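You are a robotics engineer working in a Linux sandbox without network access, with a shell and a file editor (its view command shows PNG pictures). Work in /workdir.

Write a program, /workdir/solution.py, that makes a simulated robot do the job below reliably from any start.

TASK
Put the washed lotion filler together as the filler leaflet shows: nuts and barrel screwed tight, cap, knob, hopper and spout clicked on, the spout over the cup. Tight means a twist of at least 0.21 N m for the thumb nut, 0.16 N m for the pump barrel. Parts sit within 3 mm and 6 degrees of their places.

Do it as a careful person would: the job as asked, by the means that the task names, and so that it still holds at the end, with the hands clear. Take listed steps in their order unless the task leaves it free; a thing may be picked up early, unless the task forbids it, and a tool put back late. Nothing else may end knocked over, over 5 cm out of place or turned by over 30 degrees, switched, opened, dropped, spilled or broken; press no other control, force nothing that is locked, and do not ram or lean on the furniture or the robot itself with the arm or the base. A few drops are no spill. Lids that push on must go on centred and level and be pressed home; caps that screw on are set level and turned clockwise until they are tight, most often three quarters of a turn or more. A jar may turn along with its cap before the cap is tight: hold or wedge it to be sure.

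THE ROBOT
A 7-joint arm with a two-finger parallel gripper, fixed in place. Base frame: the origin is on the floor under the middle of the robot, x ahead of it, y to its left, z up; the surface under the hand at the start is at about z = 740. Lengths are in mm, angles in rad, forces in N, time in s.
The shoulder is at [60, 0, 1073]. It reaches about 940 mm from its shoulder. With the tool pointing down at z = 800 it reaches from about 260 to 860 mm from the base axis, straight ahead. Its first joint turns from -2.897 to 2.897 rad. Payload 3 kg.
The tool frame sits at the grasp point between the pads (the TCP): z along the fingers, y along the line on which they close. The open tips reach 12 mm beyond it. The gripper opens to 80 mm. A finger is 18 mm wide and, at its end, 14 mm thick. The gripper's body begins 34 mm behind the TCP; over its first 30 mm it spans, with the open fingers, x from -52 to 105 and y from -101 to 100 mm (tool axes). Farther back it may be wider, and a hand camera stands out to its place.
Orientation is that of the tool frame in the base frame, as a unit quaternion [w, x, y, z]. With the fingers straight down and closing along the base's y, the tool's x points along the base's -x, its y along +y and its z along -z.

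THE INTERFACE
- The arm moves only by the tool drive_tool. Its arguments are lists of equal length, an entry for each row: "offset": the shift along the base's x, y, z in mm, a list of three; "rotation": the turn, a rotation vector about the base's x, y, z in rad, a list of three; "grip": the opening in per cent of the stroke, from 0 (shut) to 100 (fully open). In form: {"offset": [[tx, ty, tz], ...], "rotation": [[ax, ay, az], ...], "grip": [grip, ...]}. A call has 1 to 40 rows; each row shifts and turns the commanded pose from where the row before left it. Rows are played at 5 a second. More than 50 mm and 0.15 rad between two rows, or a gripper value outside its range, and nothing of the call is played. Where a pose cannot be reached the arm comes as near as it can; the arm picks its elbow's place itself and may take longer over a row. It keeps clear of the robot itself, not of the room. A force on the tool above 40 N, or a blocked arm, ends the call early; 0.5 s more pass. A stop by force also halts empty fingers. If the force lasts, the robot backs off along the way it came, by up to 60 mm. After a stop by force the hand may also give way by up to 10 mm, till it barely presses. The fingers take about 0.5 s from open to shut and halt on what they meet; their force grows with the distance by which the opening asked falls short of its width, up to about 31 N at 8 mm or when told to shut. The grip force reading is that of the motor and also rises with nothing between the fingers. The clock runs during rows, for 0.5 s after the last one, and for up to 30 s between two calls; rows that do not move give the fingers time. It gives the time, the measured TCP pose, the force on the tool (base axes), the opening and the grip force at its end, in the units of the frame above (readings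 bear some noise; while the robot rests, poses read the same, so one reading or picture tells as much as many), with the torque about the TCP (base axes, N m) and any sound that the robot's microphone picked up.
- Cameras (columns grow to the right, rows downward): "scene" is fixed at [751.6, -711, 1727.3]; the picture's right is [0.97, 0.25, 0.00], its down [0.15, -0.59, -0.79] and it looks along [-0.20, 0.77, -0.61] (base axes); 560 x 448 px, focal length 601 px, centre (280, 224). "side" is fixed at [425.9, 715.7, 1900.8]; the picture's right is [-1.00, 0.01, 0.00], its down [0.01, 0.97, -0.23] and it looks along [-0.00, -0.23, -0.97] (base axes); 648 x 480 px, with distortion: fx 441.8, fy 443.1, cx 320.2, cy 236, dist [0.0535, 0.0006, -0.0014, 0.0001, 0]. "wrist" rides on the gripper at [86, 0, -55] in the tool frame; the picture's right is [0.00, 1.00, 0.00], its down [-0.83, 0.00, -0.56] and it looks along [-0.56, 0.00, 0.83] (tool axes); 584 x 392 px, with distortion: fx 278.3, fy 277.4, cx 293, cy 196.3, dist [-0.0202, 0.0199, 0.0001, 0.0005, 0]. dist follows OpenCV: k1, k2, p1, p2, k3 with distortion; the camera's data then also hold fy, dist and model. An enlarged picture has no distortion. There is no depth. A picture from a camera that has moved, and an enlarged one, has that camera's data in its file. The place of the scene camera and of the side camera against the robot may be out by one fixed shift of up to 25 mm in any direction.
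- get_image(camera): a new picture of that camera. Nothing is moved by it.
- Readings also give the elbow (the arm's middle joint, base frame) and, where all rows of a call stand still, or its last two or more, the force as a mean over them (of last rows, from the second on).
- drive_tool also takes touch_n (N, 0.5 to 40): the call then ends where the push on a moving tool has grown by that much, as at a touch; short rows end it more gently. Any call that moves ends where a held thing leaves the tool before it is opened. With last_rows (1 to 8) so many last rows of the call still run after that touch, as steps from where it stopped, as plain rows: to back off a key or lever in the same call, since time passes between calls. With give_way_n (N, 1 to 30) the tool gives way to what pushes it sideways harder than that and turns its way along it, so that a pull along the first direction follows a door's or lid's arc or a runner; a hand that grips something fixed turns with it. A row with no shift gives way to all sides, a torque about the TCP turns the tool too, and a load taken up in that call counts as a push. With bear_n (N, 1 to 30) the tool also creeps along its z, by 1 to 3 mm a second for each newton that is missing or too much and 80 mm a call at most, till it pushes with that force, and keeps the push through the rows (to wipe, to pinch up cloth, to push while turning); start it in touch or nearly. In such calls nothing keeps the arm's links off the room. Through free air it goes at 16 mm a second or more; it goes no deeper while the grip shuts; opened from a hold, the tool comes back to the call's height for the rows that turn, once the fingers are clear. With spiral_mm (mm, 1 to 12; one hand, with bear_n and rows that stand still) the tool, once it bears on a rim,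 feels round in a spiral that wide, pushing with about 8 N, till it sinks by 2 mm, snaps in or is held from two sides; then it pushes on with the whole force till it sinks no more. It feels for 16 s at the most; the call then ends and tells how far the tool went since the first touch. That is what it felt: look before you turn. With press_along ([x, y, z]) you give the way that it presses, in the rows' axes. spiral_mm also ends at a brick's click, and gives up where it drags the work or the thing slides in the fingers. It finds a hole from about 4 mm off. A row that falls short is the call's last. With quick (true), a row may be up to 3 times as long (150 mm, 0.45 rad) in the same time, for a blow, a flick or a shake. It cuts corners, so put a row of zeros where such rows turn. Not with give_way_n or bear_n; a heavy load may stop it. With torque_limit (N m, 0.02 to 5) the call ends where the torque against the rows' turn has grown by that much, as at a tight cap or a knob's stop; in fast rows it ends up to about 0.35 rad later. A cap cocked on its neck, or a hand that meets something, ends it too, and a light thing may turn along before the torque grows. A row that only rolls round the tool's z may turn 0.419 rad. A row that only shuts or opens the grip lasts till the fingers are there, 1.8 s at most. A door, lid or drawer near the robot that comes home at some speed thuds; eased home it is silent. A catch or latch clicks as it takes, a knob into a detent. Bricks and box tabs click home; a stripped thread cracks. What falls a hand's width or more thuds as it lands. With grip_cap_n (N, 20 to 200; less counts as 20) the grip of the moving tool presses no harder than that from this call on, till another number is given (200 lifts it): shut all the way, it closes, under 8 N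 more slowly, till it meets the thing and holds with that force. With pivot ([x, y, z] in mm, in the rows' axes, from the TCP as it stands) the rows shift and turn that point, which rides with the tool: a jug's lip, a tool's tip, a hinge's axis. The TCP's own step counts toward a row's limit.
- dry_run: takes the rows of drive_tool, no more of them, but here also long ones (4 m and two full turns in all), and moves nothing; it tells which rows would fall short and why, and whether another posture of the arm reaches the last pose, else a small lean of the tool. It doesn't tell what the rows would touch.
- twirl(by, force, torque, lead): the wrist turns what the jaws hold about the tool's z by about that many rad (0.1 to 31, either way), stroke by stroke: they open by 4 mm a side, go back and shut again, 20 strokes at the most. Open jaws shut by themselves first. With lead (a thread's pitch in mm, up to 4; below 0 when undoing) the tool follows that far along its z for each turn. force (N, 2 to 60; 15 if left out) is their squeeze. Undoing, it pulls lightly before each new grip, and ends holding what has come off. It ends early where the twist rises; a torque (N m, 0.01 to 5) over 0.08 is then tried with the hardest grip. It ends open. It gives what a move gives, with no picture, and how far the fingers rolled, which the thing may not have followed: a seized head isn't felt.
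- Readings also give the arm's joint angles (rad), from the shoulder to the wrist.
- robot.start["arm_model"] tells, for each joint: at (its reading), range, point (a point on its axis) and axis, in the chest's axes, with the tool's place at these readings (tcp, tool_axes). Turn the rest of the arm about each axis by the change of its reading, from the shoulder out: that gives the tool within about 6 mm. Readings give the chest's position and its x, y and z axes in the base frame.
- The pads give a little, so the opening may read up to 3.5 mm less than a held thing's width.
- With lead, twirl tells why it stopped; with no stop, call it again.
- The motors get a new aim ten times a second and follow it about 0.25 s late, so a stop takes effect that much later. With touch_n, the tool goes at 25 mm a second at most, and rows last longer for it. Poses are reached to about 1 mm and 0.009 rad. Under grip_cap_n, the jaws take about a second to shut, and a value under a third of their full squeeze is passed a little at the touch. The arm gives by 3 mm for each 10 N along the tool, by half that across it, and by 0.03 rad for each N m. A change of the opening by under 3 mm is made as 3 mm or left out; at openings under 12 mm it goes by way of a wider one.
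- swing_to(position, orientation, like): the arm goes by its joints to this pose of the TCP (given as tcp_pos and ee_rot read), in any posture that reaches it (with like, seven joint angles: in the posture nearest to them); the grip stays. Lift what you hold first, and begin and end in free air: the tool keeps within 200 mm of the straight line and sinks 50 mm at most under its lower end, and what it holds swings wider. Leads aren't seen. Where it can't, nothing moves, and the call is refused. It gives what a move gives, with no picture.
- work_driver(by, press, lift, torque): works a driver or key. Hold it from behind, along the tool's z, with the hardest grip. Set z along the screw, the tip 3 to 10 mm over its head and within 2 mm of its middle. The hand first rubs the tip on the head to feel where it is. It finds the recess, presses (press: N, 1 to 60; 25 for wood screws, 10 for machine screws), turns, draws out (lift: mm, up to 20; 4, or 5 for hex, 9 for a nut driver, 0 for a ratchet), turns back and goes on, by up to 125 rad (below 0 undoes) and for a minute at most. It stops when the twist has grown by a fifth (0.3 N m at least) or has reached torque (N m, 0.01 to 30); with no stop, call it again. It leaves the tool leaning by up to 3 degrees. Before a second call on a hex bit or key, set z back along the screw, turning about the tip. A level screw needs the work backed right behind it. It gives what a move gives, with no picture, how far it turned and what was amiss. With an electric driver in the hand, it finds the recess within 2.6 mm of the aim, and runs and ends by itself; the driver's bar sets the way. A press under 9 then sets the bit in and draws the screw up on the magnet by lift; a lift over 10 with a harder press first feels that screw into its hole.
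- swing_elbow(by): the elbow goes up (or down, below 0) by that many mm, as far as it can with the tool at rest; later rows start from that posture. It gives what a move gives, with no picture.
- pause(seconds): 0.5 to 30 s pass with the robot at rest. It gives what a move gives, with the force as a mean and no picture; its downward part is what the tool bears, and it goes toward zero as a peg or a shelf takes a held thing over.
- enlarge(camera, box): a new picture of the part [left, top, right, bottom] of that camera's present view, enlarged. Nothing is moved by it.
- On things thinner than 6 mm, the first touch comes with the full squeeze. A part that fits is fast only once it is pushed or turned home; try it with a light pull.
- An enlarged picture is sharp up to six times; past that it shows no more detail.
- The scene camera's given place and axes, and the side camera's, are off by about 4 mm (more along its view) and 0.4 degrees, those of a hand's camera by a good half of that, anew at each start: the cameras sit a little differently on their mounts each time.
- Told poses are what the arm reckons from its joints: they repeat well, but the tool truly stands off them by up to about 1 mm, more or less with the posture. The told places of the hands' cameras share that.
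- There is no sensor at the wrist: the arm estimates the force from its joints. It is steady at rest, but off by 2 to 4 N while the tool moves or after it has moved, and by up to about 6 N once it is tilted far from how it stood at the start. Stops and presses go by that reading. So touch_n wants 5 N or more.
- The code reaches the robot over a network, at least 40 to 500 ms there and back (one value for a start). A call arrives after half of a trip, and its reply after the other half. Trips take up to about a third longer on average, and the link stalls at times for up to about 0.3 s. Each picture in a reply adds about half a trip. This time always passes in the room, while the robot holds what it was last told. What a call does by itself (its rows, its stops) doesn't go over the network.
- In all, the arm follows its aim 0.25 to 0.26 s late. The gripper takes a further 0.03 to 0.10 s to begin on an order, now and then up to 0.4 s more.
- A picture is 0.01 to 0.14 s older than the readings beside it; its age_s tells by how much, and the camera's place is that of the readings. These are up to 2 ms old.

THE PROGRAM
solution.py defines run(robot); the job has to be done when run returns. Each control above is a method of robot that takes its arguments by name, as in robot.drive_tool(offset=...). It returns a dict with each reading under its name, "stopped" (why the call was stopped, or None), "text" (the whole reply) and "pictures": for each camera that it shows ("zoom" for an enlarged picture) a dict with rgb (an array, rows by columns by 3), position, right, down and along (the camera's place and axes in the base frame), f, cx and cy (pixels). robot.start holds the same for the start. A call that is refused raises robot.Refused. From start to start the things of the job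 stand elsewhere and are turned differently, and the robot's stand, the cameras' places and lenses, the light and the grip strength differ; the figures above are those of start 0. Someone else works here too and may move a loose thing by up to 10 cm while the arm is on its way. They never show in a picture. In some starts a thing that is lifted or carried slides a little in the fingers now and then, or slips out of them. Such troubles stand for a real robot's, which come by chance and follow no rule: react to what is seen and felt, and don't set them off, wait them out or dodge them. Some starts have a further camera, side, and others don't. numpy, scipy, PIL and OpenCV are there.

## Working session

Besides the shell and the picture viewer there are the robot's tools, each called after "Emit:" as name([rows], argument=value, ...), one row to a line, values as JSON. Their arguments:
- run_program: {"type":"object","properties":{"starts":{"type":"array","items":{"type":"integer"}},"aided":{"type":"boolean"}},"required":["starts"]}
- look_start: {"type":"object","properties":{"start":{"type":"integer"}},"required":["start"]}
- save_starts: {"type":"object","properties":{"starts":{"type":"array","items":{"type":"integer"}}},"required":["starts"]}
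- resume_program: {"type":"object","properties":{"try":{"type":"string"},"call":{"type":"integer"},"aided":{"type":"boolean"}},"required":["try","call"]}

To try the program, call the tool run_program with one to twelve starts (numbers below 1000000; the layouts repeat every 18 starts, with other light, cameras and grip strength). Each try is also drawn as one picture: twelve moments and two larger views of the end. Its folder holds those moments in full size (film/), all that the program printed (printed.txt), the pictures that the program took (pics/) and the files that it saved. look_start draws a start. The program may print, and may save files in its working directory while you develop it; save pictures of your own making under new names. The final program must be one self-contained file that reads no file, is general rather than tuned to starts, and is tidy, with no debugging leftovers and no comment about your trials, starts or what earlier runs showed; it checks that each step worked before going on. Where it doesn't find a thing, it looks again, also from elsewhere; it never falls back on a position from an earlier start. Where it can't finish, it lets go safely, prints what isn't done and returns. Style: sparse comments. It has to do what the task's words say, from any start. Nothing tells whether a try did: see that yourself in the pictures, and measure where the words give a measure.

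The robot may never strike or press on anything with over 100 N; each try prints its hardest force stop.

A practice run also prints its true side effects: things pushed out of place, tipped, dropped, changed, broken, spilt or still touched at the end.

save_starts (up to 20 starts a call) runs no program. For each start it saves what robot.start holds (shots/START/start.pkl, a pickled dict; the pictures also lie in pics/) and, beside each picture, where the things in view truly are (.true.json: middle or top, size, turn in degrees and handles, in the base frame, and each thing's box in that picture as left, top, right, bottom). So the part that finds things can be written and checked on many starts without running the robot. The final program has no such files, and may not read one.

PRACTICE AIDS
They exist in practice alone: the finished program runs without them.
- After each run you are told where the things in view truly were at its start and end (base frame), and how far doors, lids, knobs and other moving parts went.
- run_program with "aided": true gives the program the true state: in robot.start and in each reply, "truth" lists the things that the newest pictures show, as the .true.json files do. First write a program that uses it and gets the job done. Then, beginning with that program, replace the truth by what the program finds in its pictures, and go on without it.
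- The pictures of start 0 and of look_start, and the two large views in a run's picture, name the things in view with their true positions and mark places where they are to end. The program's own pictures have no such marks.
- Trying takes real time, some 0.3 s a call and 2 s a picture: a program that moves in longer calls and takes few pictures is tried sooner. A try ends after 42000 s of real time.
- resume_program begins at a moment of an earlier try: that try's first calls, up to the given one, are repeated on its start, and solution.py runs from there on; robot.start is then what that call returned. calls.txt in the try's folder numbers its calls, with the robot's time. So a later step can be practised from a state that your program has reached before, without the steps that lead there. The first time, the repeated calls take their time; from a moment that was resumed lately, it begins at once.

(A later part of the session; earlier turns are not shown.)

Emit:
run_program(starts=[108,109,110,111,112,113,114,115,116,117,120,124], aided=true)

```text
start 108: the program ran to its end; ended at 626 s after 384 calls; force stops 0; side effects: none; picture: runs/038_start108/film.png
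truly, at the start (base frame, mm): filler base middle [361.0, 452.0, 777.0], turned -46.0 degrees; valve block middle [213.0, 739.0, 759.0], turned -45.0 degrees; check valve middle [-35.0, 633.0, 759.0], turned 179.0 degrees; check valve middle [46.0, 601.0, 759.0], turned 134.0 degrees; gasket middle [103.0, 629.0, 755.0], turned -45.0 degrees; port cover middle [158.0, 684.0, 766.0], turned -45.0 degrees; piston middle [576.0, 221.0, 812.0], turned -45.0 degrees; dose collar middle [602.0, 112.0, 753.0], turned -135.0 degrees; drip cup middle [415.0, 220.0, 756.0], turned -117.0 degrees; hopper lid middle [501.0, 309.0, 760.0], turned -5.0 degrees; thumb nut middle [74.0, 553.0, 753.0], turned -45.0 degrees; thumb nut middle [213.0, 385.0, 748.0], turned -146.0 degrees; pump barrel middle [647.0, 292.0, 792.0], turned -45.0 degrees; barrel cap middle [498.0, 143.0, 754.0], turned -45.0 degrees; plunger knob middle [534.0, 97.0, 758.0], turned 118.0 degrees; spout middle [657.0, 210.0, 754.0], turned 82.0 degrees
truly, at the end (base frame, mm): filler base middle [361.0, 452.0, 777.0], turned -46.0 degrees; valve block middle [391.0, 479.0, 765.0], turned -46.0 degrees; check valve middle [429.0, 440.0, 777.0], turned 167.0 degrees; check valve middle [352.0, 519.0, 777.0], turned 116.0 degrees; gasket middle [103.0, 629.0, 755.0], turned -45.0 degrees; port cover middle [158.0, 684.0, 766.0], turned -45.0 degrees; piston middle [576.0, 221.0, 812.0], turned -45.0 degrees; dose collar middle [602.0, 112.0, 753.0], turned -135.0 degrees; drip cup middle [415.0, 220.0, 756.0], turned -117.0 degrees; hopper lid middle [501.0, 309.0, 760.0], turned -5.0 degrees; thumb nut middle [74.0, 553.0, 753.0], turned -45.0 degrees; thumb nut middle [213.0, 385.0, 748.0], turned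 -146.0 degrees; pump barrel middle [647.0, 292.0, 792.0], turned -45.0 degrees; barrel cap middle [498.0, 143.0, 754.0], turned -45.0 degrees; plunger knob middle [534.0, 97.0, 758.0], turned 118.0 degrees; spout middle [657.0, 210.0, 754.0], turned 82.0 degrees
[56] block: the block slipped out of the fingers
[125] valve 1: the valve 1 is not where it was
[214] valve 2: the valve 2 slipped out of the fingers
[242] valve 2: there is no hold on the valve 2
[270] valve 2: there is no hold on the valve 2
[298] valve 2: there is no hold on the valve 2
[326] valve 2: there is no hold on the valve 2
[354] valve 2: there is no hold on the valve 2
[382] valve 2: there is no hold on the valve 2
[382] Stopped: gave up on the valve 2. Not done: valve 2, gasket, cover, nut 1, nut 2, barrel, piston, cap, collar, knob, cup, spout, hopper, lid.
end 384 calls 626 s, cpu 96

start 109: the program ran to its end; ended at 528 s after 282 calls; force stops 0; side effects: none; picture: runs/038_start109/film.png
truly, at the start (base frame, mm): filler base middle [340.0, 535.0, 777.0], turned -162.0 degrees; valve block middle [198.0, 810.0, 759.0], turned -54.0 degrees; check valve middle [-16.0, 746.0, 759.0], turned -96.0 degrees; check valve middle [-8.0, 701.0, 759.0], turned -54.0 degrees; gasket middle [72.0, 718.0, 755.0], turned -54.0 degrees; port cover middle [111.0, 787.0, 766.0], turned 117.0 degrees; piston middle [538.0, 329.0, 812.0], turned -45.0 degrees; dose collar middle [537.0, 243.0, 753.0], turned -168.0 degrees; drip cup middle [401.0, 303.0, 756.0], turned 139.0 degrees; hopper lid middle [448.0, 375.0, 760.0], turned 155.0 degrees; thumb nut middle [32.0, 646.0, 753.0], turned -54.0 degrees; thumb nut middle [87.0, 573.0, 753.0], turned -107.0 degrees; pump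 barrel middle [571.0, 379.0, 764.0], turned 53.0 degrees; barrel cap middle [460.0, 251.0, 754.0], turned -45.0 degrees; plunger knob middle [603.0, 325.0, 758.0], turned 132.0 degrees; spout middle [643.0, 288.0, 754.0], turned -145.0 degrees
truly, at the end (base frame, mm): filler base middle [340.0, 535.0, 777.0], turned -162.0 degrees; valve block middle [352.0, 497.0, 765.0], turned -162.0 degrees; check valve middle [404.0, 513.0, 777.0], turned -89.0 degrees; check valve middle [-8.0, 701.0, 759.0], turned -54.0 degrees; gasket middle [72.0, 718.0, 755.0], turned -54.0 degrees; port cover middle [111.0, 787.0, 766.0], turned 117.0 degrees; piston middle [538.0, 329.0, 812.0], turned -45.0 degrees; dose collar middle [537.0, 243.0, 753.0], turned -168.0 degrees; drip cup middle [401.0, 303.0, 756.0], turned 139.0 degrees; hopper lid middle [448.0, 375.0, 760.0], turned 155.0 degrees; thumb nut middle [32.0, 646.0, 753.0], turned -54.0 degrees; thumb nut middle [87.0, 573.0, 753.0], turned -107.0 degrees; pump barrel middle [571.0, 379.0, 764.0], turned 53.0 degrees; barrel cap middle [460.0, 251.0, 754.0], turned -45.0 degrees; plunger knob middle [603.0, 325.0, 758.0], turned 132.0 degrees; spout middle [643.0, 288.0, 754.0], turned -145.0 degrees
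[81] valve 1: the valve 1 slipped out of the fingers
[113] valve 1: the valve 1 is not where it was
[146] valve 1: the valve 1 is not where it was
[179] valve 1: the valve 1 is not where it was
[212] valve 1: the valve 1 is not where it was
[245] valve 1: the valve 1 is not where it was
[278] valve 1: the valve 1 is not where it was
[278] Stopped: gave up on the valve 1. Not done: valve 1, valve 2, gasket, cover, nut 1, nut 2, barrel, piston, cap, collar, knob, cup, spout, hopper, lid.
end 282 calls 528 s, cpu 68

start 110: the program ran to its end; ended at 467 s after 248 calls; force stops 0; side effects: none; picture: runs/038_start110/film.png
truly, at the start (base frame, mm): filler base middle [336.0, 392.0, 777.0], turned -47.0 degrees; valve block middle [257.0, 763.0, 759.0], turned -45.0 degrees; check valve middle [-6.0, 670.0, 759.0], turned -50.0 degrees; check valve middle [90.0, 626.0, 759.0], turned 47.0 degrees; gasket middle [146.0, 653.0, 755.0], turned -45.0 degrees; port cover middle [202.0, 708.0, 766.0], turned -45.0 degrees; piston middle [609.0, 258.0, 812.0], turned -45.0 degrees; dose collar middle [631.0, 185.0, 753.0], turned 137.0 degrees; drip cup middle [452.0, 252.0, 756.0], turned -71.0 degrees; hopper lid middle [540.0, 320.0, 760.0], turned -45.0 degrees; thumb nut middle [129.0, 554.0, 753.0], turned -164.0 degrees; thumb nut middle [207.0, 492.0, 751.0], turned 56.0 degrees; pump barrel middle [672.0, 334.0, 764.0], turned 67.0 degrees; barrel cap middle [543.0, 148.0, 754.0], turned 76.0 degrees; plunger knob middle [620.0, 127.0, 758.0], turned -168.0 degrees; spout middle [708.0, 283.0, 754.0], turned -179.0 degrees
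truly, at the end (base frame, mm): filler base middle [336.0, 392.0, 777.0], turned -47.0 degrees; valve block middle [364.0, 420.0, 765.0], turned -47.0 degrees; check valve middle [-6.0, 670.0, 759.0], turned -50.0 degrees; check valve middle [444.0, 546.0, 749.0], turned 163.0 degrees; gasket middle [146.0, 653.0, 755.0], turned -45.0 degrees; port cover middle [202.0, 708.0, 766.0], turned -45.0 degrees; piston middle [609.0, 258.0, 812.0], turned -45.0 degrees; dose collar middle [631.0, 185.0, 753.0], turned 137.0 degrees; drip cup middle [452.0, 252.0, 756.0], turned -71.0 degrees; hopper lid middle [540.0, 320.0, 760.0], turned -45.0 degrees; thumb nut middle [129.0, 554.0, 753.0], turned -164.0 degrees; thumb nut middle [207.0, 492.0, 751.0], turned 57.0 degrees; pump barrel middle [672.0, 334.0, 764.0], turned 67.0 degrees; barrel cap middle [543.0, 148.0, 754.0], turned 76.0 degrees; plunger knob middle [620.0, 127.0, 758.0], turned -168.0 degrees; spout middle [708.0, 283.0, 754.0], turned -179.0 degrees
[77] valve 1: the valve 1 slipped out of the fingers
[106] valve 1: there is no hold on the valve 1
[134] valve 1: there is no hold on the valve 1
[162] valve 1: there is no hold on the valve 1
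[190] valve 1: there is no hold on the valve 1
[218] valve 1: there is no hold on the valve 1
[246] valve 1: there is no hold on the valve 1
[246] Stopped: gave up on the valve 1. Not done: valve 1, valve 2, gasket, cover, nut 1, nut 2, barrel, piston, cap, collar, knob, cup, spout, hopper, lid.
end 248 calls 467 s, cpu 100

start 111: the program ran to its end; ended at 594 s after 309 calls; force stops 0; side effects: none; picture: runs/038_start111/film.png
truly, at the start (base frame, mm): filler base middle [405.0, 477.0, 777.0], turned -43.0 degrees; valve block middle [232.0, 771.0, 759.0], turned -45.0 degrees; check valve middle [9.0, 682.0, 759.0], turned 59.0 degrees; check valve middle [45.0, 633.0, 759.0], turned -45.0 degrees; gasket middle [122.0, 661.0, 755.0], turned -45.0 degrees; port cover middle [174.0, 732.0, 766.0], turned 137.0 degrees; piston middle [609.0, 258.0, 812.0], turned -45.0 degrees; dose collar middle [666.0, 165.0, 753.0], turned 88.0 degrees; drip cup middle [455.0, 251.0, 756.0], turned 57.0 degrees; hopper lid middle [540.0, 344.0, 760.0], turned 137.0 degrees; thumb nut middle [91.0, 611.0, 753.0], turned 120.0 degrees; thumb nut middle [250.0, 426.0, 748.0], turned -25.0 degrees; pump barrel middle [696.0, 281.0, 764.0], turned 47.0 degrees; barrel cap middle [531.0, 180.0, 754.0], turned -45.0 degrees; plunger knob middle [623.0, 135.0, 758.0], turned 25.0 degrees; spout middle [750.0, 225.0, 752.0], turned -151.0 degrees
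truly, at the end (base frame, mm): filler base middle [405.0, 477.0, 777.0], turned -43.0 degrees; valve block middle [432.0, 506.0, 765.0], turned -43.0 degrees; check valve middle [473.0, 468.0, 777.0], turned 66.0 degrees; check valve middle [392.0, 543.0, 777.0], turned -90.0 degrees; gasket middle [122.0, 661.0, 755.0], turned -45.0 degrees; port cover middle [174.0, 732.0, 766.0], turned 137.0 degrees; piston middle [609.0, 258.0, 812.0], turned -45.0 degrees; dose collar middle [666.0, 165.0, 753.0], turned 88.0 degrees; drip cup middle [455.0, 251.0, 756.0], turned 57.0 degrees; hopper lid middle [540.0, 344.0, 760.0], turned 137.0 degrees; thumb nut middle [91.0, 611.0, 753.0], turned 120.0 degrees; thumb nut middle [250.0, 426.0, 748.0], turned -25.0 degrees; pump barrel middle [696.0, 281.0, 764.0], turned 47.0 degrees; barrel cap middle [531.0, 180.0, 754.0], turned -45.0 degrees; plunger knob middle [623.0, 135.0, 758.0], turned 25.0 degrees; spout middle [750.0, 225.0, 752.0], turned -151.0 degrees
[113] valve 2: the valve 2 slipped out of the fingers
[145] valve 2: the valve 2 is not where it was
[178] valve 2: the valve 2 is not where it was
[211] valve 2: the valve 2 is not where it was
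[244] valve 2: the valve 2 is not where it was
[277] valve 2: the valve 2 is not where it was
[307] valve 2: there is no hold on the valve 2
[307] Stopped: gave up on the valve 2. Not done: valve 2, gasket, cover, nut 1, nut 2, barrel, piston, cap, collar, knob, cup, spout, hopper, lid.
end 309 calls 594 s, cpu 86

start 112: the program ran to its end; ended at 719 s after 433 calls; force stops 0; side effects: none; picture: runs/038_start112/film.png
truly, at the start (base frame, mm): filler base middle [381.0, 467.0, 777.0], turned -53.0 degrees; valve block middle [221.0, 728.0, 759.0], turned -45.0 degrees; check valve middle [-31.0, 645.0, 759.0], turned 93.0 degrees; check valve middle [41.0, 604.0, 759.0], turned 143.0 degrees; gasket middle [111.0, 617.0, 755.0], turned -45.0 degrees; port cover middle [166.0, 672.0, 766.0], turned -45.0 degrees; piston middle [578.0, 225.0, 812.0], turned -46.0 degrees; dose collar middle [587.0, 128.0, 753.0], turned 145.0 degrees; drip cup middle [435.0, 214.0, 756.0], turned -46.0 degrees; hopper lid middle [510.0, 288.0, 760.0], turned -46.0 degrees; thumb nut middle [54.0, 536.0, 753.0], turned 14.0 degrees; thumb nut middle [220.0, 382.0, 748.0], turned 69.0 degrees; pump barrel middle [630.0, 256.0, 764.0], turned 104.0 degrees; barrel cap middle [500.0, 121.0, 754.0], turned 65.0 degrees; plunger knob middle [580.0, 65.0, 758.0], turned -46.0 degrees; spout middle [686.0, 158.0, 752.0], turned -95.0 degrees
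truly, at the end (base frame, mm): filler base middle [381.0, 467.0, 777.0], turned -53.0 degrees; valve block middle [413.0, 491.0, 765.0], turned -53.0 degrees; check valve middle [446.0, 447.0, 777.0], turned 33.0 degrees; check valve middle [380.0, 535.0, 777.0], turned 120.0 degrees; gasket middle [413.0, 490.0, 781.0], turned -53.0 degrees; port cover middle [412.0, 491.0, 796.0], turned -53.0 degrees; piston middle [578.0, 225.0, 812.0], turned -46.0 degrees; dose collar middle [587.0, 128.0, 753.0], turned 145.0 degrees; drip cup middle [435.0, 214.0, 756.0], turned -46.0 degrees; hopper lid middle [510.0, 288.0, 760.0], turned -46.0 degrees; thumb nut middle [54.0, 536.0, 753.0], turned 14.0 degrees; thumb nut middle [220.0, 382.0, 748.0], turned 69.0 degrees; pump barrel middle [630.0, 256.0, 764.0], turned 104.0 degrees; barrel cap middle [500.0, 121.0, 754.0], turned 65.0 degrees; plunger knob middle [580.0, 65.0, 758.0], turned -46.0 degrees; spout middle [686.0, 158.0, 752.0], turned -95.0 degrees
[60] block: the block slipped out of the fingers
[250] cover: the cover does not sit in its place
[293] cover: the cover slipped out of the fingers
[323] cover: there is no hold on the cover
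[349] cover: the cover is not to be seen
[376] cover: the cover is not to be seen
[403] cover: the cover is not to be seen
[430] cover: the cover is not to be seen
[430] Stopped: gave up on the cover. Not done: cover, nut 1, nut 2, barrel, piston, cap, collar, knob, cup, spout, hopper, lid.
end 433 calls 719 s, cpu 94

start 113: the program ran to its end; ended at 581 s after 285 calls; force stops 0; side effects: none; picture: runs/038_start113/film.png
truly, at the start (base frame, mm): filler base middle [567.0, 163.0, 777.0], turned -95.0 degrees; valve block middle [669.0, 482.0, 759.0], turned -85.0 degrees; check valve middle [435.0, 553.0, 759.0], turned -99.0 degrees; check valve middle [437.0, 498.0, 759.0], turned -85.0 degrees; gasket middle [513.0, 470.0, 755.0], turned -85.0 degrees; port cover middle [591.0, 476.0, 766.0], turned -85.0 degrees; piston middle [563.0, -148.0, 812.0], turned -90.0 degrees; dose collar middle [579.0, -202.0, 753.0], turned 3.0 degrees; drip cup middle [453.0, -56.0, 756.0], turned -90.0 degrees; hopper lid middle [535.0, -36.0, 760.0], turned -50.0 degrees; thumb nut middle [442.0, 430.0, 753.0], turned -85.0 degrees; thumb nut middle [430.0, 216.0, 748.0], turned 104.0 degrees; pump barrel middle [666.0, -177.0, 764.0], turned -160.0 degrees; barrel cap middle [453.0, -198.0, 754.0], turned 52.0 degrees; plunger knob middle [523.0, -230.0, 758.0], turned -1.0 degrees; spout middle [660.0, -294.0, 755.0], turned -107.0 degrees
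truly, at the end (base frame, mm): filler base middle [567.0, 163.0, 777.0], turned -95.0 degrees; valve block middle [606.0, 160.0, 765.0], turned -95.0 degrees; check valve middle [612.0, 215.0, 777.0], turned -125.0 degrees; check valve middle [687.0, 116.0, 749.0], turned -90.0 degrees; gasket middle [513.0, 470.0, 755.0], turned -85.0 degrees; port cover middle [591.0, 476.0, 766.0], turned -85.0 degrees; piston middle [563.0, -148.0, 812.0], turned -90.0 degrees; dose collar middle [579.0, -202.0, 753.0], turned 3.0 degrees; drip cup middle [453.0, -56.0, 756.0], turned -90.0 degrees; hopper lid middle [535.0, -36.0, 760.0], turned -50.0 degrees; thumb nut middle [442.0, 430.0, 753.0], turned -85.0 degrees; thumb nut middle [430.0, 216.0, 748.0], turned 104.0 degrees; pump barrel middle [666.0, -177.0, 764.0], turned -160.0 degrees; barrel cap middle [453.0, -198.0, 754.0], turned 52.0 degrees; plunger knob middle [523.0, -230.0, 758.0], turned -1.0 degrees; spout middle [660.0, -294.0, 755.0], turned -107.0 degrees
[115] valve 2: the valve 2 slipped out of the fingers
[143] valve 2: there is no hold on the valve 2
[171] valve 2: there is no hold on the valve 2
[199] valve 2: there is no hold on the valve 2
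[227] valve 2: there is no hold on the valve 2
[255] valve 2: there is no hold on the valve 2
[283] valve 2: there is no hold on the valve 2
[283] Stopped: gave up on the valve 2. Not done: valve 2, gasket, cover, nut 1, nut 2, barrel, piston, cap, collar, knob, cup, spout, hopper, lid.
end 285 calls 581 s, cpu 97

start 114: the program ran to its end; ended at 1849 s after 726 calls; force stops 0; side effects: none; picture: runs/038_start114/film.png
truly, at the start (base frame, mm): filler base middle [511.0, 204.0, 777.0], turned 37.0 degrees; valve block middle [678.0, 540.0, 759.0], turned -83.0 degrees; check valve middle [440.0, 586.0, 759.0], turned -179.0 degrees; check valve middle [424.0, 530.0, 759.0], turned 165.0 degrees; gasket middle [523.0, 522.0, 755.0], turned -83.0 degrees; port cover middle [601.0, 531.0, 766.0], turned -83.0 degrees; piston middle [563.0, -98.0, 812.0], turned -90.0 degrees; dose collar middle [586.0, -215.0, 753.0], turned 38.0 degrees; drip cup middle [453.0, -6.0, 756.0], turned -90.0 degrees; hopper lid middle [558.0, -6.0, 760.0], turned -90.0 degrees; thumb nut middle [454.0, 479.0, 753.0], turned -83.0 degrees; thumb nut middle [469.0, 391.0, 753.0], turned 103.0 degrees; pump barrel middle [641.0, -89.0, 764.0], turned 36.0 degrees; barrel cap middle [453.0, -98.0, 754.0], turned -90.0 degrees; plunger knob middle [456.0, -229.0, 758.0], turned -91.0 degrees; spout middle [627.0, -161.0, 754.0], turned -180.0 degrees
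truly, at the end (base frame, mm): filler base middle [511.0, 204.0, 777.0], turned 37.0 degrees; valve block middle [486.0, 237.0, 765.0], turned 37.0 degrees; check valve middle [443.0, 204.0, 777.0], turned 143.0 degrees; check valve middle [531.0, 270.0, 777.0], turned 142.0 degrees; gasket middle [487.0, 236.0, 781.0], turned -143.0 degrees; port cover middle [487.0, 236.0, 796.0], turned 37.0 degrees; piston middle [563.0, -98.0, 812.0], turned -90.0 degrees; dose collar middle [586.0, -215.0, 753.0], turned 38.0 degrees; drip cup middle [453.0, -6.0, 756.0], turned -90.0 degrees; hopper lid middle [558.0, -6.0, 760.0], turned -90.0 degrees; thumb nut middle [407.0, 176.0, 801.0], turned -126.0 degrees; thumb nut middle [566.0, 296.0, 801.0], turned -137.0 degrees; pump barrel middle [641.0, -89.0, 764.0], turned 36.0 degrees; barrel cap middle [453.0, -98.0, 754.0], turned -90.0 degrees; plunger knob middle [456.0, -229.0, 758.0], turned -91.0 degrees; spout middle [627.0, -161.0, 754.0], turned -180.0 degrees
[46] block: the block slipped out of the fingers
[300] nut 2: the nut 2 slipped out of the fingers
[396] nut 2: the nut 2 does not go in
[500] nut 2: the nut 2 does not go in
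[613] nut 2: the nut 2 is not home
[651] nut 2: the nut 2 is not home
[687] nut 2: the nut 2 is not home
[723] nut 2: the nut 2 is not home
[723] Stopped: gave up on the nut 2. Not done: nut 2, barrel, piston, cap, collar, knob, cup, spout, hopper, lid.
end 726 calls 1849 s, cpu 94

start 115: the program ran to its end; ended at 955 s after 447 calls; force stops 0; side effects: none; picture: runs/038_start115/film.png
truly, at the start (base frame, mm): filler base middle [369.0, 516.0, 777.0], turned -52.0 degrees; valve block middle [214.0, 801.0, 759.0], turned -50.0 degrees; check valve middle [-3.0, 738.0, 759.0], turned -51.0 degrees; check valve middle [1.0, 665.0, 759.0], turned -109.0 degrees; gasket middle [95.0, 699.0, 755.0], turned -50.0 degrees; port cover middle [155.0, 750.0, 766.0], turned -50.0 degrees; piston middle [589.0, 274.0, 812.0], turned -47.0 degrees; dose collar middle [627.0, 183.0, 753.0], turned -47.0 degrees; drip cup middle [454.0, 260.0, 756.0], turned -132.0 degrees; hopper lid middle [522.0, 337.0, 760.0], turned -47.0 degrees; thumb nut middle [61.0, 626.0, 753.0], turned -50.0 degrees; thumb nut middle [181.0, 498.0, 748.0], turned 104.0 degrees; pump barrel middle [644.0, 327.0, 764.0], turned 72.0 degrees; barrel cap middle [509.0, 198.0, 754.0], turned -47.0 degrees; plunger knob middle [611.0, 133.0, 758.0], turned -67.0 degrees; spout middle [689.0, 217.0, 754.0], turned -169.0 degrees
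truly, at the end (base frame, mm): filler base middle [369.0, 516.0, 777.0], turned -52.0 degrees; valve block middle [400.0, 540.0, 765.0], turned -52.0 degrees; check valve middle [434.0, 497.0, 777.0], turned -75.0 degrees; check valve middle [367.0, 584.0, 777.0], turned -134.0 degrees; gasket middle [400.0, 541.0, 781.0], turned -52.0 degrees; port cover middle [400.0, 540.0, 796.0], turned -52.0 degrees; piston middle [589.0, 274.0, 812.0], turned -47.0 degrees; dose collar middle [627.0, 183.0, 753.0], turned -47.0 degrees; drip cup middle [454.0, 260.0, 756.0], turned -132.0 degrees; hopper lid middle [522.0, 337.0, 760.0], turned -47.0 degrees; thumb nut middle [339.0, 620.0, 801.0], turned -73.0 degrees; thumb nut middle [522.0, 423.0, 753.0], turned 26.0 degrees; pump barrel middle [644.0, 327.0, 764.0], turned 105.0 degrees; barrel cap middle [509.0, 198.0, 754.0], turned -47.0 degrees; plunger knob middle [611.0, 133.0, 758.0], turned -67.0 degrees; spout middle [689.0, 217.0, 754.0], turned -169.0 degrees
[275] nut 2: the nut 2 slipped out of the fingers
[305] nut 2: there is no hold on the nut 2
[333] nut 2: there is no hold on the nut 2
[361] nut 2: there is no hold on the nut 2
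[389] nut 2: there is no hold on the nut 2
[417] nut 2: there is no hold on the nut 2
[445] nut 2: there is no hold on the nut 2
[445] Stopped: gave up on the nut 2. Not done: nut 2, barrel, piston, cap, collar, knob, cup, spout, hopper, lid.
end 447 calls 954 s, cpu 77

start 116: the program ran to its end; ended at 531 s after 269 calls; force stops 0; side effects: none; picture: runs/038_start116/film.png
truly, at the start (base frame, mm): filler base middle [325.0, 470.0, 777.0], turned 65.0 degrees; valve block middle [237.0, 801.0, 759.0], turned -49.0 degrees; check valve middle [-2.0, 725.0, 759.0], turned -49.0 degrees; check valve middle [17.0, 667.0, 759.0], turned 25.0 degrees; gasket middle [120.0, 699.0, 755.0], turned -49.0 degrees; port cover middle [179.0, 750.0, 766.0], turned -49.0 degrees; piston middle [573.0, 293.0, 812.0], turned -45.0 degrees; dose collar middle [601.0, 158.0, 753.0], turned 119.0 degrees; drip cup middle [440.0, 262.0, 756.0], turned 45.0 degrees; hopper lid middle [518.0, 371.0, 760.0], turned 42.0 degrees; thumb nut middle [70.0, 640.0, 753.0], turned 107.0 degrees; thumb nut middle [255.0, 609.0, 751.0], turned -172.0 degrees; pump barrel middle [626.0, 351.0, 764.0], turned 86.0 degrees; barrel cap middle [496.0, 216.0, 754.0], turned -45.0 degrees; plunger knob middle [539.0, 174.0, 758.0], turned 45.0 degrees; spout middle [653.0, 265.0, 754.0], turned 27.0 degrees
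truly, at the end (base frame, mm): filler base middle [325.0, 470.0, 777.0], turned 65.0 degrees; valve block middle [289.0, 488.0, 765.0], turned 65.0 degrees; check valve middle [-2.0, 725.0, 759.0], turned -49.0 degrees; check valve middle [266.0, 438.0, 777.0], turned 11.0 degrees; gasket middle [120.0, 699.0, 755.0], turned -49.0 degrees; port cover middle [179.0, 750.0, 766.0], turned -49.0 degrees; piston middle [573.0, 293.0, 812.0], turned -45.0 degrees; dose collar middle [601.0, 158.0, 753.0], turned 119.0 degrees; drip cup middle [440.0, 262.0, 756.0], turned 45.0 degrees; hopper lid middle [518.0, 371.0, 760.0], turned 42.0 degrees; thumb nut middle [70.0, 640.0, 753.0], turned 107.0 degrees; thumb nut middle [255.0, 609.0, 751.0], turned -172.0 degrees; pump barrel middle [626.0, 351.0, 764.0], turned 86.0 degrees; barrel cap middle [496.0, 216.0, 754.0], turned -45.0 degrees; plunger knob middle [539.0, 174.0, 758.0], turned 45.0 degrees; spout middle [653.0, 265.0, 754.0], turned 27.0 degrees
[83] valve 1: the valve 1 slipped out of the fingers
[114] valve 1: the valve 1 is not where it was
[146] valve 1: the valve 1 is not where it was
[178] valve 1: the valve 1 is not where it was
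[210] valve 1: the valve 1 is not where it was
[239] valve 1: there is no hold on the valve 1
[267] valve 1: there is no hold on the valve 1
[267] Stopped: gave up on the valve 1. Not done: valve 1, valve 2, gasket, cover, nut 1, nut 2, barrel, piston, cap, collar, knob, cup, spout, hopper, lid.
end 269 calls 531 s, cpu 87

start 117: the program ran to its end; ended at 1857 s after 847 calls; force stops 0; side effects: none; picture: runs/038_start117/film.png
truly, at the start (base frame, mm): filler base middle [381.0, 485.0, 777.0], turned -135.0 degrees; valve block middle [243.0, 850.0, 759.0], turned -42.0 degrees; check valve middle [19.0, 752.0, 759.0], turned 72.0 degrees; check valve middle [65.0, 701.0, 759.0], turned -42.0 degrees; gasket middle [139.0, 734.0, 755.0], turned -42.0 degrees; port cover middle [191.0, 792.0, 766.0], turned -42.0 degrees; piston middle [604.0, 339.0, 812.0], turned -44.0 degrees; dose collar middle [631.0, 268.0, 753.0], turned 35.0 degrees; drip cup middle [461.0, 324.0, 756.0], turned -44.0 degrees; hopper lid middle [559.0, 390.0, 760.0], turned -11.0 degrees; thumb nut middle [116.0, 656.0, 753.0], turned -42.0 degrees; thumb nut middle [322.0, 648.0, 748.0], turned 22.0 degrees; pump barrel middle [692.0, 361.0, 764.0], turned 46.0 degrees; barrel cap middle [527.0, 260.0, 754.0], turned -44.0 degrees; plunger knob middle [607.0, 177.0, 758.0], turned -24.0 degrees; spout middle [676.0, 300.0, 754.0], turned 137.0 degrees
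truly, at the end (base frame, mm): filler base middle [381.0, 484.0, 777.0], turned -136.0 degrees; valve block middle [409.0, 456.0, 765.0], turned 44.0 degrees; check valve middle [369.0, 418.0, 777.0], turned 47.0 degrees; gasket middle [409.0, 456.0, 781.0], turned -136.0 degrees; port cover middle [409.0, 456.0, 796.0], turned -136.0 degrees; piston middle [408.0, 456.0, 872.0], turned -17.0 degrees; dose collar middle [408.0, 456.0, 902.0], turned 65.0 degrees; drip cup middle [317.0, 471.0, 762.0], turned -69.0 degrees; hopper lid middle [448.0, 494.0, 911.0], turned 5.0 degrees; thumb nut middle [337.0, 386.0, 801.0], turned -137.0 degrees; thumb nut middle [480.0, 525.0, 801.0], turned -42.0 degrees; pump barrel middle [409.0, 456.0, 841.0], turned -20.0 degrees; barrel cap middle [409.0, 456.0, 885.0], turned -1.0 degrees; plunger knob middle [408.0, 456.0, 939.0], turned -15.0 degrees; spout middle [346.0, 443.0, 827.0], turned -137.0 degrees; hopper middle [448.0, 494.0, 848.0], turned -63.0 degrees
[288] nut 2: the nut 2 is not where it was
[572] knob: the knob slipped out of the fingers
end 847 calls 1857 s, cpu 98

start 120: the program ran to its end; ended at 453 s after 247 calls; force stops 0; side effects: none; picture: runs/038_start120/film.png
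truly, at the start (base frame, mm): filler base middle [297.0, 454.0, 777.0], turned -44.0 degrees; valve block middle [210.0, 777.0, 759.0], turned -48.0 degrees; check valve middle [-28.0, 699.0, 759.0], turned -48.0 degrees; check valve middle [-3.0, 646.0, 759.0], turned 122.0 degrees; gasket middle [93.0, 673.0, 755.0], turned -48.0 degrees; port cover middle [152.0, 725.0, 766.0], turned -48.0 degrees; piston middle [556.0, 251.0, 812.0], turned -45.0 degrees; dose collar middle [628.0, 161.0, 753.0], turned 176.0 degrees; drip cup middle [425.0, 208.0, 756.0], turned 46.0 degrees; hopper lid middle [486.0, 275.0, 760.0], turned 50.0 degrees; thumb nut middle [31.0, 596.0, 753.0], turned 112.0 degrees; thumb nut middle [86.0, 522.0, 754.0], turned -152.0 degrees; pump barrel middle [592.0, 301.0, 764.0], turned -173.0 degrees; barrel cap middle [479.0, 173.0, 754.0], turned -45.0 degrees; plunger knob middle [559.0, 168.0, 758.0], turned 172.0 degrees; spout middle [671.0, 234.0, 778.0], turned -45.0 degrees
truly, at the end (base frame, mm): filler base middle [297.0, 454.0, 777.0], turned -44.0 degrees; valve block middle [324.0, 483.0, 765.0], turned -44.0 degrees; check valve middle [23.0, 650.0, 754.0], turned -81.0 degrees; check valve middle [-3.0, 646.0, 759.0], turned 122.0 degrees; gasket middle [93.0, 673.0, 755.0], turned -48.0 degrees; port cover middle [152.0, 725.0, 766.0], turned -48.0 degrees; piston middle [556.0, 251.0, 812.0], turned -45.0 degrees; dose collar middle [628.0, 161.0, 753.0], turned 176.0 degrees; drip cup middle [425.0, 208.0, 756.0], turned 46.0 degrees; hopper lid middle [486.0, 275.0, 760.0], turned 50.0 degrees; thumb nut middle [31.0, 596.0, 753.0], turned 112.0 degrees; thumb nut middle [86.0, 522.0, 754.0], turned -152.0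 degrees; pump barrel middle [592.0, 301.0, 764.0], turned -173.0 degrees; barrel cap middle [479.0, 173.0, 754.0], turned -45.0 degrees; plunger knob middle [559.0, 168.0, 758.0], turned 172.0 degrees; spout middle [671.0, 234.0, 778.0], turned -45.0 degrees
[75] valve 1: the valve 1 slipped out of the fingers
[105] valve 1: there is no hold on the valve 1
[133] valve 1: there is no hold on the valve 1
[161] valve 1: there is no hold on the valve 1
[189] valve 1: there is no hold on the valve 1
[217] valve 1: there is no hold on the valve 1
[245] valve 1: there is no hold on the valve 1
[245] Stopped: gave up on the valve 1. Not done: valve 1, valve 2, gasket, cover, nut 1, nut 2, barrel, piston, cap, collar, knob, cup, spout, hopper, lid.
end 247 calls 452 s, cpu 82

start 124: the program ran to its end; ended at 1751 s after 776 calls; force stops 0; side effects: none; picture: runs/038_start124/film.png
truly, at the start (base frame, mm): filler base middle [345.0, 492.0, 777.0], turned -55.0 degrees; valve block middle [156.0, 772.0, 759.0], turned -40.0 degrees; check valve middle [-68.0, 658.0, 759.0], turned -40.0 degrees; check valve middle [-2.0, 628.0, 759.0], turned -44.0 degrees; gasket middle [57.0, 652.0, 755.0], turned -40.0 degrees; port cover middle [106.0, 712.0, 766.0], turned -40.0 degrees; piston middle [538.0, 258.0, 812.0], turned -45.0 degrees; dose collar middle [514.0, 158.0, 753.0], turned 24.0 degrees; drip cup middle [395.0, 245.0, 756.0], turned -45.0 degrees; hopper lid middle [494.0, 333.0, 760.0], turned -144.0 degrees; thumb nut middle [36.0, 573.0, 753.0], turned -40.0 degrees; thumb nut middle [187.0, 439.0, 748.0], turned -176.0 degrees; pump barrel middle [595.0, 310.0, 764.0], turned -100.0 degrees; barrel cap middle [460.0, 180.0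, 754.0], turned -45.0 degrees; plunger knob middle [536.0, 88.0, 758.0], turned 141.0 degrees; spout middle [641.0, 176.0, 752.0], turned -163.0 degrees
truly, at the end (base frame, mm): filler base middle [345.0, 492.0, 777.0], turned -55.0 degrees; valve block middle [377.0, 514.0, 765.0], turned -55.0 degrees; check valve middle [347.0, 559.0, 777.0], turned -78.0 degrees; check valve middle [408.0, 469.0, 777.0], turned -80.0 degrees; gasket middle [377.0, 514.0, 781.0], turned -55.0 degrees; port cover middle [377.0, 515.0, 796.0], turned -56.0 degrees; piston middle [378.0, 514.0, 872.0], turned -1.0 degrees; dose collar middle [378.0, 514.0, 902.0], turned 71.0 degrees; drip cup middle [395.0, 245.0, 756.0], turned -45.0 degrees; hopper lid middle [494.0, 333.0, 760.0], turned -144.0 degrees; thumb nut middle [320.0, 597.0, 801.0], turned -63.0 degrees; thumb nut middle [434.0, 432.0, 801.0], turned 93.0 degrees; pump barrel middle [377.0, 515.0, 841.0], turned -64.0 degrees; barrel cap middle [377.0, 515.0, 885.0], turned -31.0 degrees; plunger knob middle [547.0, 702.0, 754.0], turned -37.0 degrees; spout middle [641.0, 176.0, 752.0], turned -163.0 degrees
[44] block: the block slipped out of the fingers
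[586] knob: the knob is not where it was
[633] knob: the knob slipped out of the fingers
[662] knob: there is no hold on the knob
[690] knob: there is no hold on the knob
[718] knob: there is no hold on the knob
[746] knob: there is no hold on the knob
[774] knob: there is no hold on the knob
[774] Stopped: gave up on the knob. Not done: knob, cup, spout, hopper, lid.
end 776 calls 1751 s, cpu 102
```

```bash
cd /workdir; for d in runs/038_*; do echo "#### $d"; sed 's/  */ /g; s/\[ /[/g' $d/log.txt | awk '/DROP/{n=0;f=1} f&&/DROP|survey|doubtful|truth|plan|sight|!!/{ if(n++<9) print substr($0,1,170)}' | tail -n 9; done
```

```text
#### runs/038_start108
[214 363s] !! DROP valve 2 at [428. 439. 814.] opening 0.0
[214 363s] !! valve 2: the valve 2 slipped out of the fingers
[240 395s] doubtful valve 2 0.64 0.71 [324.74 421.58 762.52] z[-73.16 63.07 -25.88] yaw-45.8
[240 395s] survey: stray ['valve 2'] missing [] valve 2 [324.74 421.58 762.52] z[-73.16 63.07 -25.88] yaw-45.8
[240 395s] truth valve [429.0, 440.0, 777.0] [763.0, 792.0] yaw 167.0 tilt 0 
[240 395s] truth valve [352.0, 519.0, 777.0] [763.0, 792.0] yaw 116.0 tilt 0 
[242 409s] plan valve 2 merit 0.00 seat None
[242 409s] !! valve 2: there is no hold on the valve 2
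[268 439s] survey: stray [] missing []
#### runs/038_start109
[81 153s] !! DROP valve 1 at [404. 513. 859.] opening 0.0
[81 153s] !! valve 1: the valve 1 slipped out of the fingers
[108 190s] doubtful valve 1 0.64 0.63 [403.78 515.8 778.96] z[-0.58 0.92 99.99] yaw50.0
[108 190s] survey: stray ['valve 1'] missing [] valve 1 [403.78 515.8 778.96] z[-0.58 0.92 99.99] yaw50.0
[108 190s] truth valve [404.0, 513.0, 777.0] [763.0, 792.0] yaw -89.0 tilt 0 
[108 190s] truth valve [-8.0, 701.0, 759.0] [745.0, 774.0] yaw -54.0 tilt 0 
[110 204s] plan valve 1 merit 0.51 seat (array([0. , 0. , 32.5]), 0.0, [12.0, 12.0], [0.51])
[113 214s] sight valve 1 [404.3 512.55 777.83] z[0.55 4.2 99.91] yaw49.9 moved [0.52 -3.25 -1.13] score 0.37 seen 1.00
[113 214s] !! valve 1: the valve 1 is not where it was
#### runs/038_start110
[77 156s] !! DROP valve 1 at [360. 477. 869.] opening 0.0
[77 156s] !! valve 1: the valve 1 slipped out of the fingers
[104 193s] doubtful valve 1 0.56 0.76 [435.62 533.39 752.72] z[60.2 75.58 -25.74] yaw-128.5
[104 193s] survey: stray ['valve 1'] missing [] valve 1 [435.62 533.39 752.72] z[60.2 75.58 -25.74] yaw-128.5
[104 193s] truth valve [-6.0, 670.0, 759.0] [745.0, 774.0] yaw -50.0 tilt 0 
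[104 193s] truth valve [444.0, 546.0, 749.0] [730.0, 768.0] yaw 163.0 tilt 104 
[106 211s] plan valve 1 merit 0.00 seat None
[106 211s] !! valve 1: there is no hold on the valve 1
[132 246s] survey: stray [] missing []
#### runs/038_start111
[113 221s] !! DROP valve 2 at [472. 468. 830.] opening 0.0
[113 221s] !! valve 2: the valve 2 slipped out of the fingers
[140 260s] doubtful valve 2 0.65 0.59 [471.94 466.77 778.8 ] z[0.03 -0.41 100. ] yaw-100.7
[140 260s] survey: stray ['valve 2'] missing [] valve 2 [471.94 466.77 778.8 ] z[0.03 -0.41 100. ] yaw-100.7
[140 260s] truth valve [473.0, 468.0, 777.0] [763.0, 792.0] yaw 66.0 tilt 0 
[140 260s] truth valve [392.0, 543.0, 777.0] [763.0, 792.0] yaw -90.0 tilt 0 
[142 272s] plan valve 2 merit 0.51 seat (array([0. , 0. , 32.5]), 0.0, [12.0, 12.0], [0.51])
[145 282s] sight valve 2 [470.82 466.58 778.94] z[5.31 5.31 99.72] yaw-100.6 moved [-1.12 -0.19 0.15] score 0.50 seen 1.00
[145 282s] !! valve 2: the valve 2 is not where it was
#### runs/038_start112
[60 107s] !! DROP block at [414. 491. 835.] opening 0.0
[60 107s] !! block: the block slipped out of the fingers
[87 142s] survey: stray ['block'] missing [] block [411.58 491.44 750.86] z[0. 0. 100.] yaw-52.6
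[87 142s] truth block [412.0, 491.0, 765.0] [751.0, 779.0] yaw -53.0 tilt 0 
[89 153s] plan block merit 0.08 seat (array([18. , 0. , 30.27]), 0.33, [12.0, 12.0], [0.08])
[92 164s] sight block [411.93 490.17 750.55] z[0. 0. 100.] yaw-52.8 moved [0.35 -1.27 -0.31] score 0.98 seen 0.73
[94 167s] sight block [411.87 490.16 750.55] z[0. 0. 100.] yaw-52.8 moved [-0.06 -0.01 -0. ] score 0.97 seen 0.70
[117 199s] truth block [412.0, 491.0, 765.0] [751.0, 779.0] yaw -53.0 tilt 0 
[120 206s] plan valve 1 merit 0.52 seat (array([0. , 0. , 32.5]), 0.0, [12.0, 12.0], [0.52])
#### runs/038_start113
[115 242s] !! DROP valve 2 at [572. 126. 831.] opening 0.0
[115 242s] !! valve 2: the valve 2 slipped out of the fingers
[141 283s] doubtful valve 2 0.57 0.74 [702.3 115.58 752.71] z[-96.46 5.77 -25.74] yaw-3.4
[141 283s] survey: stray ['valve 2'] missing [] valve 2 [702.3 115.58 752.71] z[-96.46 5.77 -25.74] yaw-3.4
[141 283s] truth valve [612.0, 215.0, 777.0] [763.0, 792.0] yaw -125.0 tilt 0 
[141 283s] truth valve [687.0, 116.0, 749.0] [732.0, 767.0] yaw -90.0 tilt 104 
[143 300s] plan valve 2 merit 0.00 seat None
[143 300s] !! valve 2: there is no hold on the valve 2
[169 339s] survey: stray [] missing []
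#### runs/038_start114
[300 793s] !! DROP nut 2 at [542. 345. 853.] opening 0.0
[300 793s] !! nut 2: the nut 2 slipped out of the fingers
[328 838s] survey: stray ['nut 2'] missing [] nut 2 [486.84 416.1 744.96] z[0. 0. 100.] yaw70.7
[328 838s] truth nut [407.0, 176.0, 801.0] [793.0, 810.0] yaw -127.0 tilt 0 
[328 838s] truth nut [486.0, 417.0, 753.0] [745.0, 762.0] yaw -83.0 tilt 180 
[330 848s] plan nut 2 merit 1.00 seat (array([0., 0., 15.]), 0.0, [12.0, 12.0], [1.0])
[333 860s] sight nut 2 [484.9 416.2 742.02] z[0. 0. 100.] yaw70.7 moved [-1.95 0.1 -2.94] score 0.62 seen 1.00
[335 864s] sight nut 2 [485.23 416.56 740.95] z[0. 0. 100.] yaw70.7 moved [0.33 0.37 -1.07] score 0.64 seen 1.00
[396 974s] !! nut 2: the nut 2 does not go in
#### runs/038_start115
[275 668s] !! DROP nut 2 at [509. 481. 849.] opening 0.0
[275 668s] !! nut 2: the nut 2 slipped out of the fingers
[303 708s] doubtful nut 2 0.60 0.81 [520.64 424.93 756.99] z[0. 0. -100.] yaw-115.7
[303 708s] survey: stray ['nut 2'] missing [] nut 2 [520.64 424.93 756.99] z[0. 0. -100.] yaw-115.7
[303 708s] truth nut [339.0, 620.0, 801.0] [793.0, 810.0] yaw -73.0 tilt 0 
[303 708s] truth nut [522.0, 423.0, 753.0] [733.0, 773.0] yaw 26.0 tilt 46 
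[305 723s] plan nut 2 merit 0.00 seat None
[305 723s] !! nut 2: there is no hold on the nut 2
[331 757s] survey: stray [] missing []
#### runs/038_start116
[82 162s] !! DROP valve 1 at [265. 439. 814.] opening 0.0
[83 163s] !! valve 1: the valve 1 slipped out of the fingers
[109 201s] doubtful valve 1 0.57 0.51 [268.26 438.29 778.77] z[0.6 1.73 99.98] yaw119.6
[109 201s] survey: stray ['valve 1'] missing [] valve 1 [268.26 438.29 778.77] z[0.6 1.73 99.98] yaw119.6
[109 201s] truth valve [-2.0, 725.0, 759.0] [745.0, 774.0] yaw -49.0 tilt 0 
[109 201s] truth valve [266.0, 438.0, 777.0] [763.0, 792.0] yaw 11.0 tilt 0 
[111 216s] plan valve 1 merit 0.52 seat (array([0. , 0. , 32.5]), 0.0, [12.0, 12.0], [0.52])
[114 225s] sight valve 1 [265.5 436.63 777.15] z[1.08 1.11 99.99] yaw119.6 moved [-2.76 -1.65 -1.62] score 0.36 seen 0.99
[114 225s] !! valve 1: the valve 1 is not where it was
#### runs/038_start117
[572 1387s] !! DROP knob at [562. 240. 962.] opening 0.0
[572 1387s] !! knob: the knob slipped out of the fingers
[599 1420s] survey: stray ['knob'] missing [] knob [605.96 179.52 744.94] z[0. 0. 100.] yaw-9.2
[599 1420s] truth knob [606.0, 179.0, 758.0] [745.0, 772.0] yaw -24.0 tilt 0 
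[601 1430s] plan knob merit 0.97 seat (array([0., 0., 21.]), 0.0, [12.0, 12.0], [0.97])
[604 1441s] sight knob [605.97 178.96 744.09] z[0. 0. 100.] yaw-9.2 moved [0.01 -0.57 -0.85] score 0.89 seen 1.00
[606 1444s] sight knob [606.01 179. 743.99] z[0. 0. 100.] yaw-9.2 moved [0.04 0.05 -0.1 ] score 0.85 seen 1.00
[637 1484s] truth knob [408.0, 456.0, 939.0] [926.0, 953.0] yaw -15.0 tilt 0 
[637 1484s] plan cup merit 0.93 seat (array([0., 0., 22.]), 0.0, [12.0, 12.0], [0.93])
#### runs/038_start120
[75 149s] !! DROP valve 1 at [131. 627. 872.] opening 0.0
[75 149s] !! valve 1: the valve 1 slipped out of the fingers
[103 188s] doubtful valve 1 0.66 0.81 [36.83 655.54 757.71] z[-93.06 -26.02 -25.74] yaw15.6
[103 188s] survey: stray ['valve 1'] missing [] valve 1 [36.83 655.54 757.71] z[-93.06 -26.02 -25.74] yaw15.6
[103 188s] truth valve [23.0, 650.0, 754.0] [736.0, 772.0] yaw -81.0 tilt 104 
[103 188s] truth valve [-3.0, 646.0, 759.0] [745.0, 774.0] yaw 122.0 tilt 0 
[105 204s] plan valve 1 merit 0.00 seat None
[105 204s] !! valve 1: there is no hold on the valve 1
[131 238s] survey: stray [] missing []
#### runs/038_start124
[633 1535s] !! DROP knob at [365. 553. 982.] opening 0.0
[633 1535s] !! knob: the knob slipped out of the fingers
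[660 1567s] doubtful knob 0.61 0.69 [551.04 701.41 766.65] z[-29. -0.45 -95.7 ] yaw-72.3
[660 1567s] survey: stray ['knob'] missing [] knob [551.04 701.41 766.65] z[-29. -0.45 -95.7 ] yaw-72.3
[660 1567s] truth knob [547.0, 702.0, 754.0] [740.0, 768.0] yaw -37.0 tilt 177 
[662 1583s] plan knob merit 0.00 seat None
[662 1583s] !! knob: there is no hold on the knob
[688 1612s] survey: stray [] missing []
[688 1612s] truth knob [547.0, 702.0, 754.0] [740.0, 768.0] yaw -37.0 tilt 177 
```

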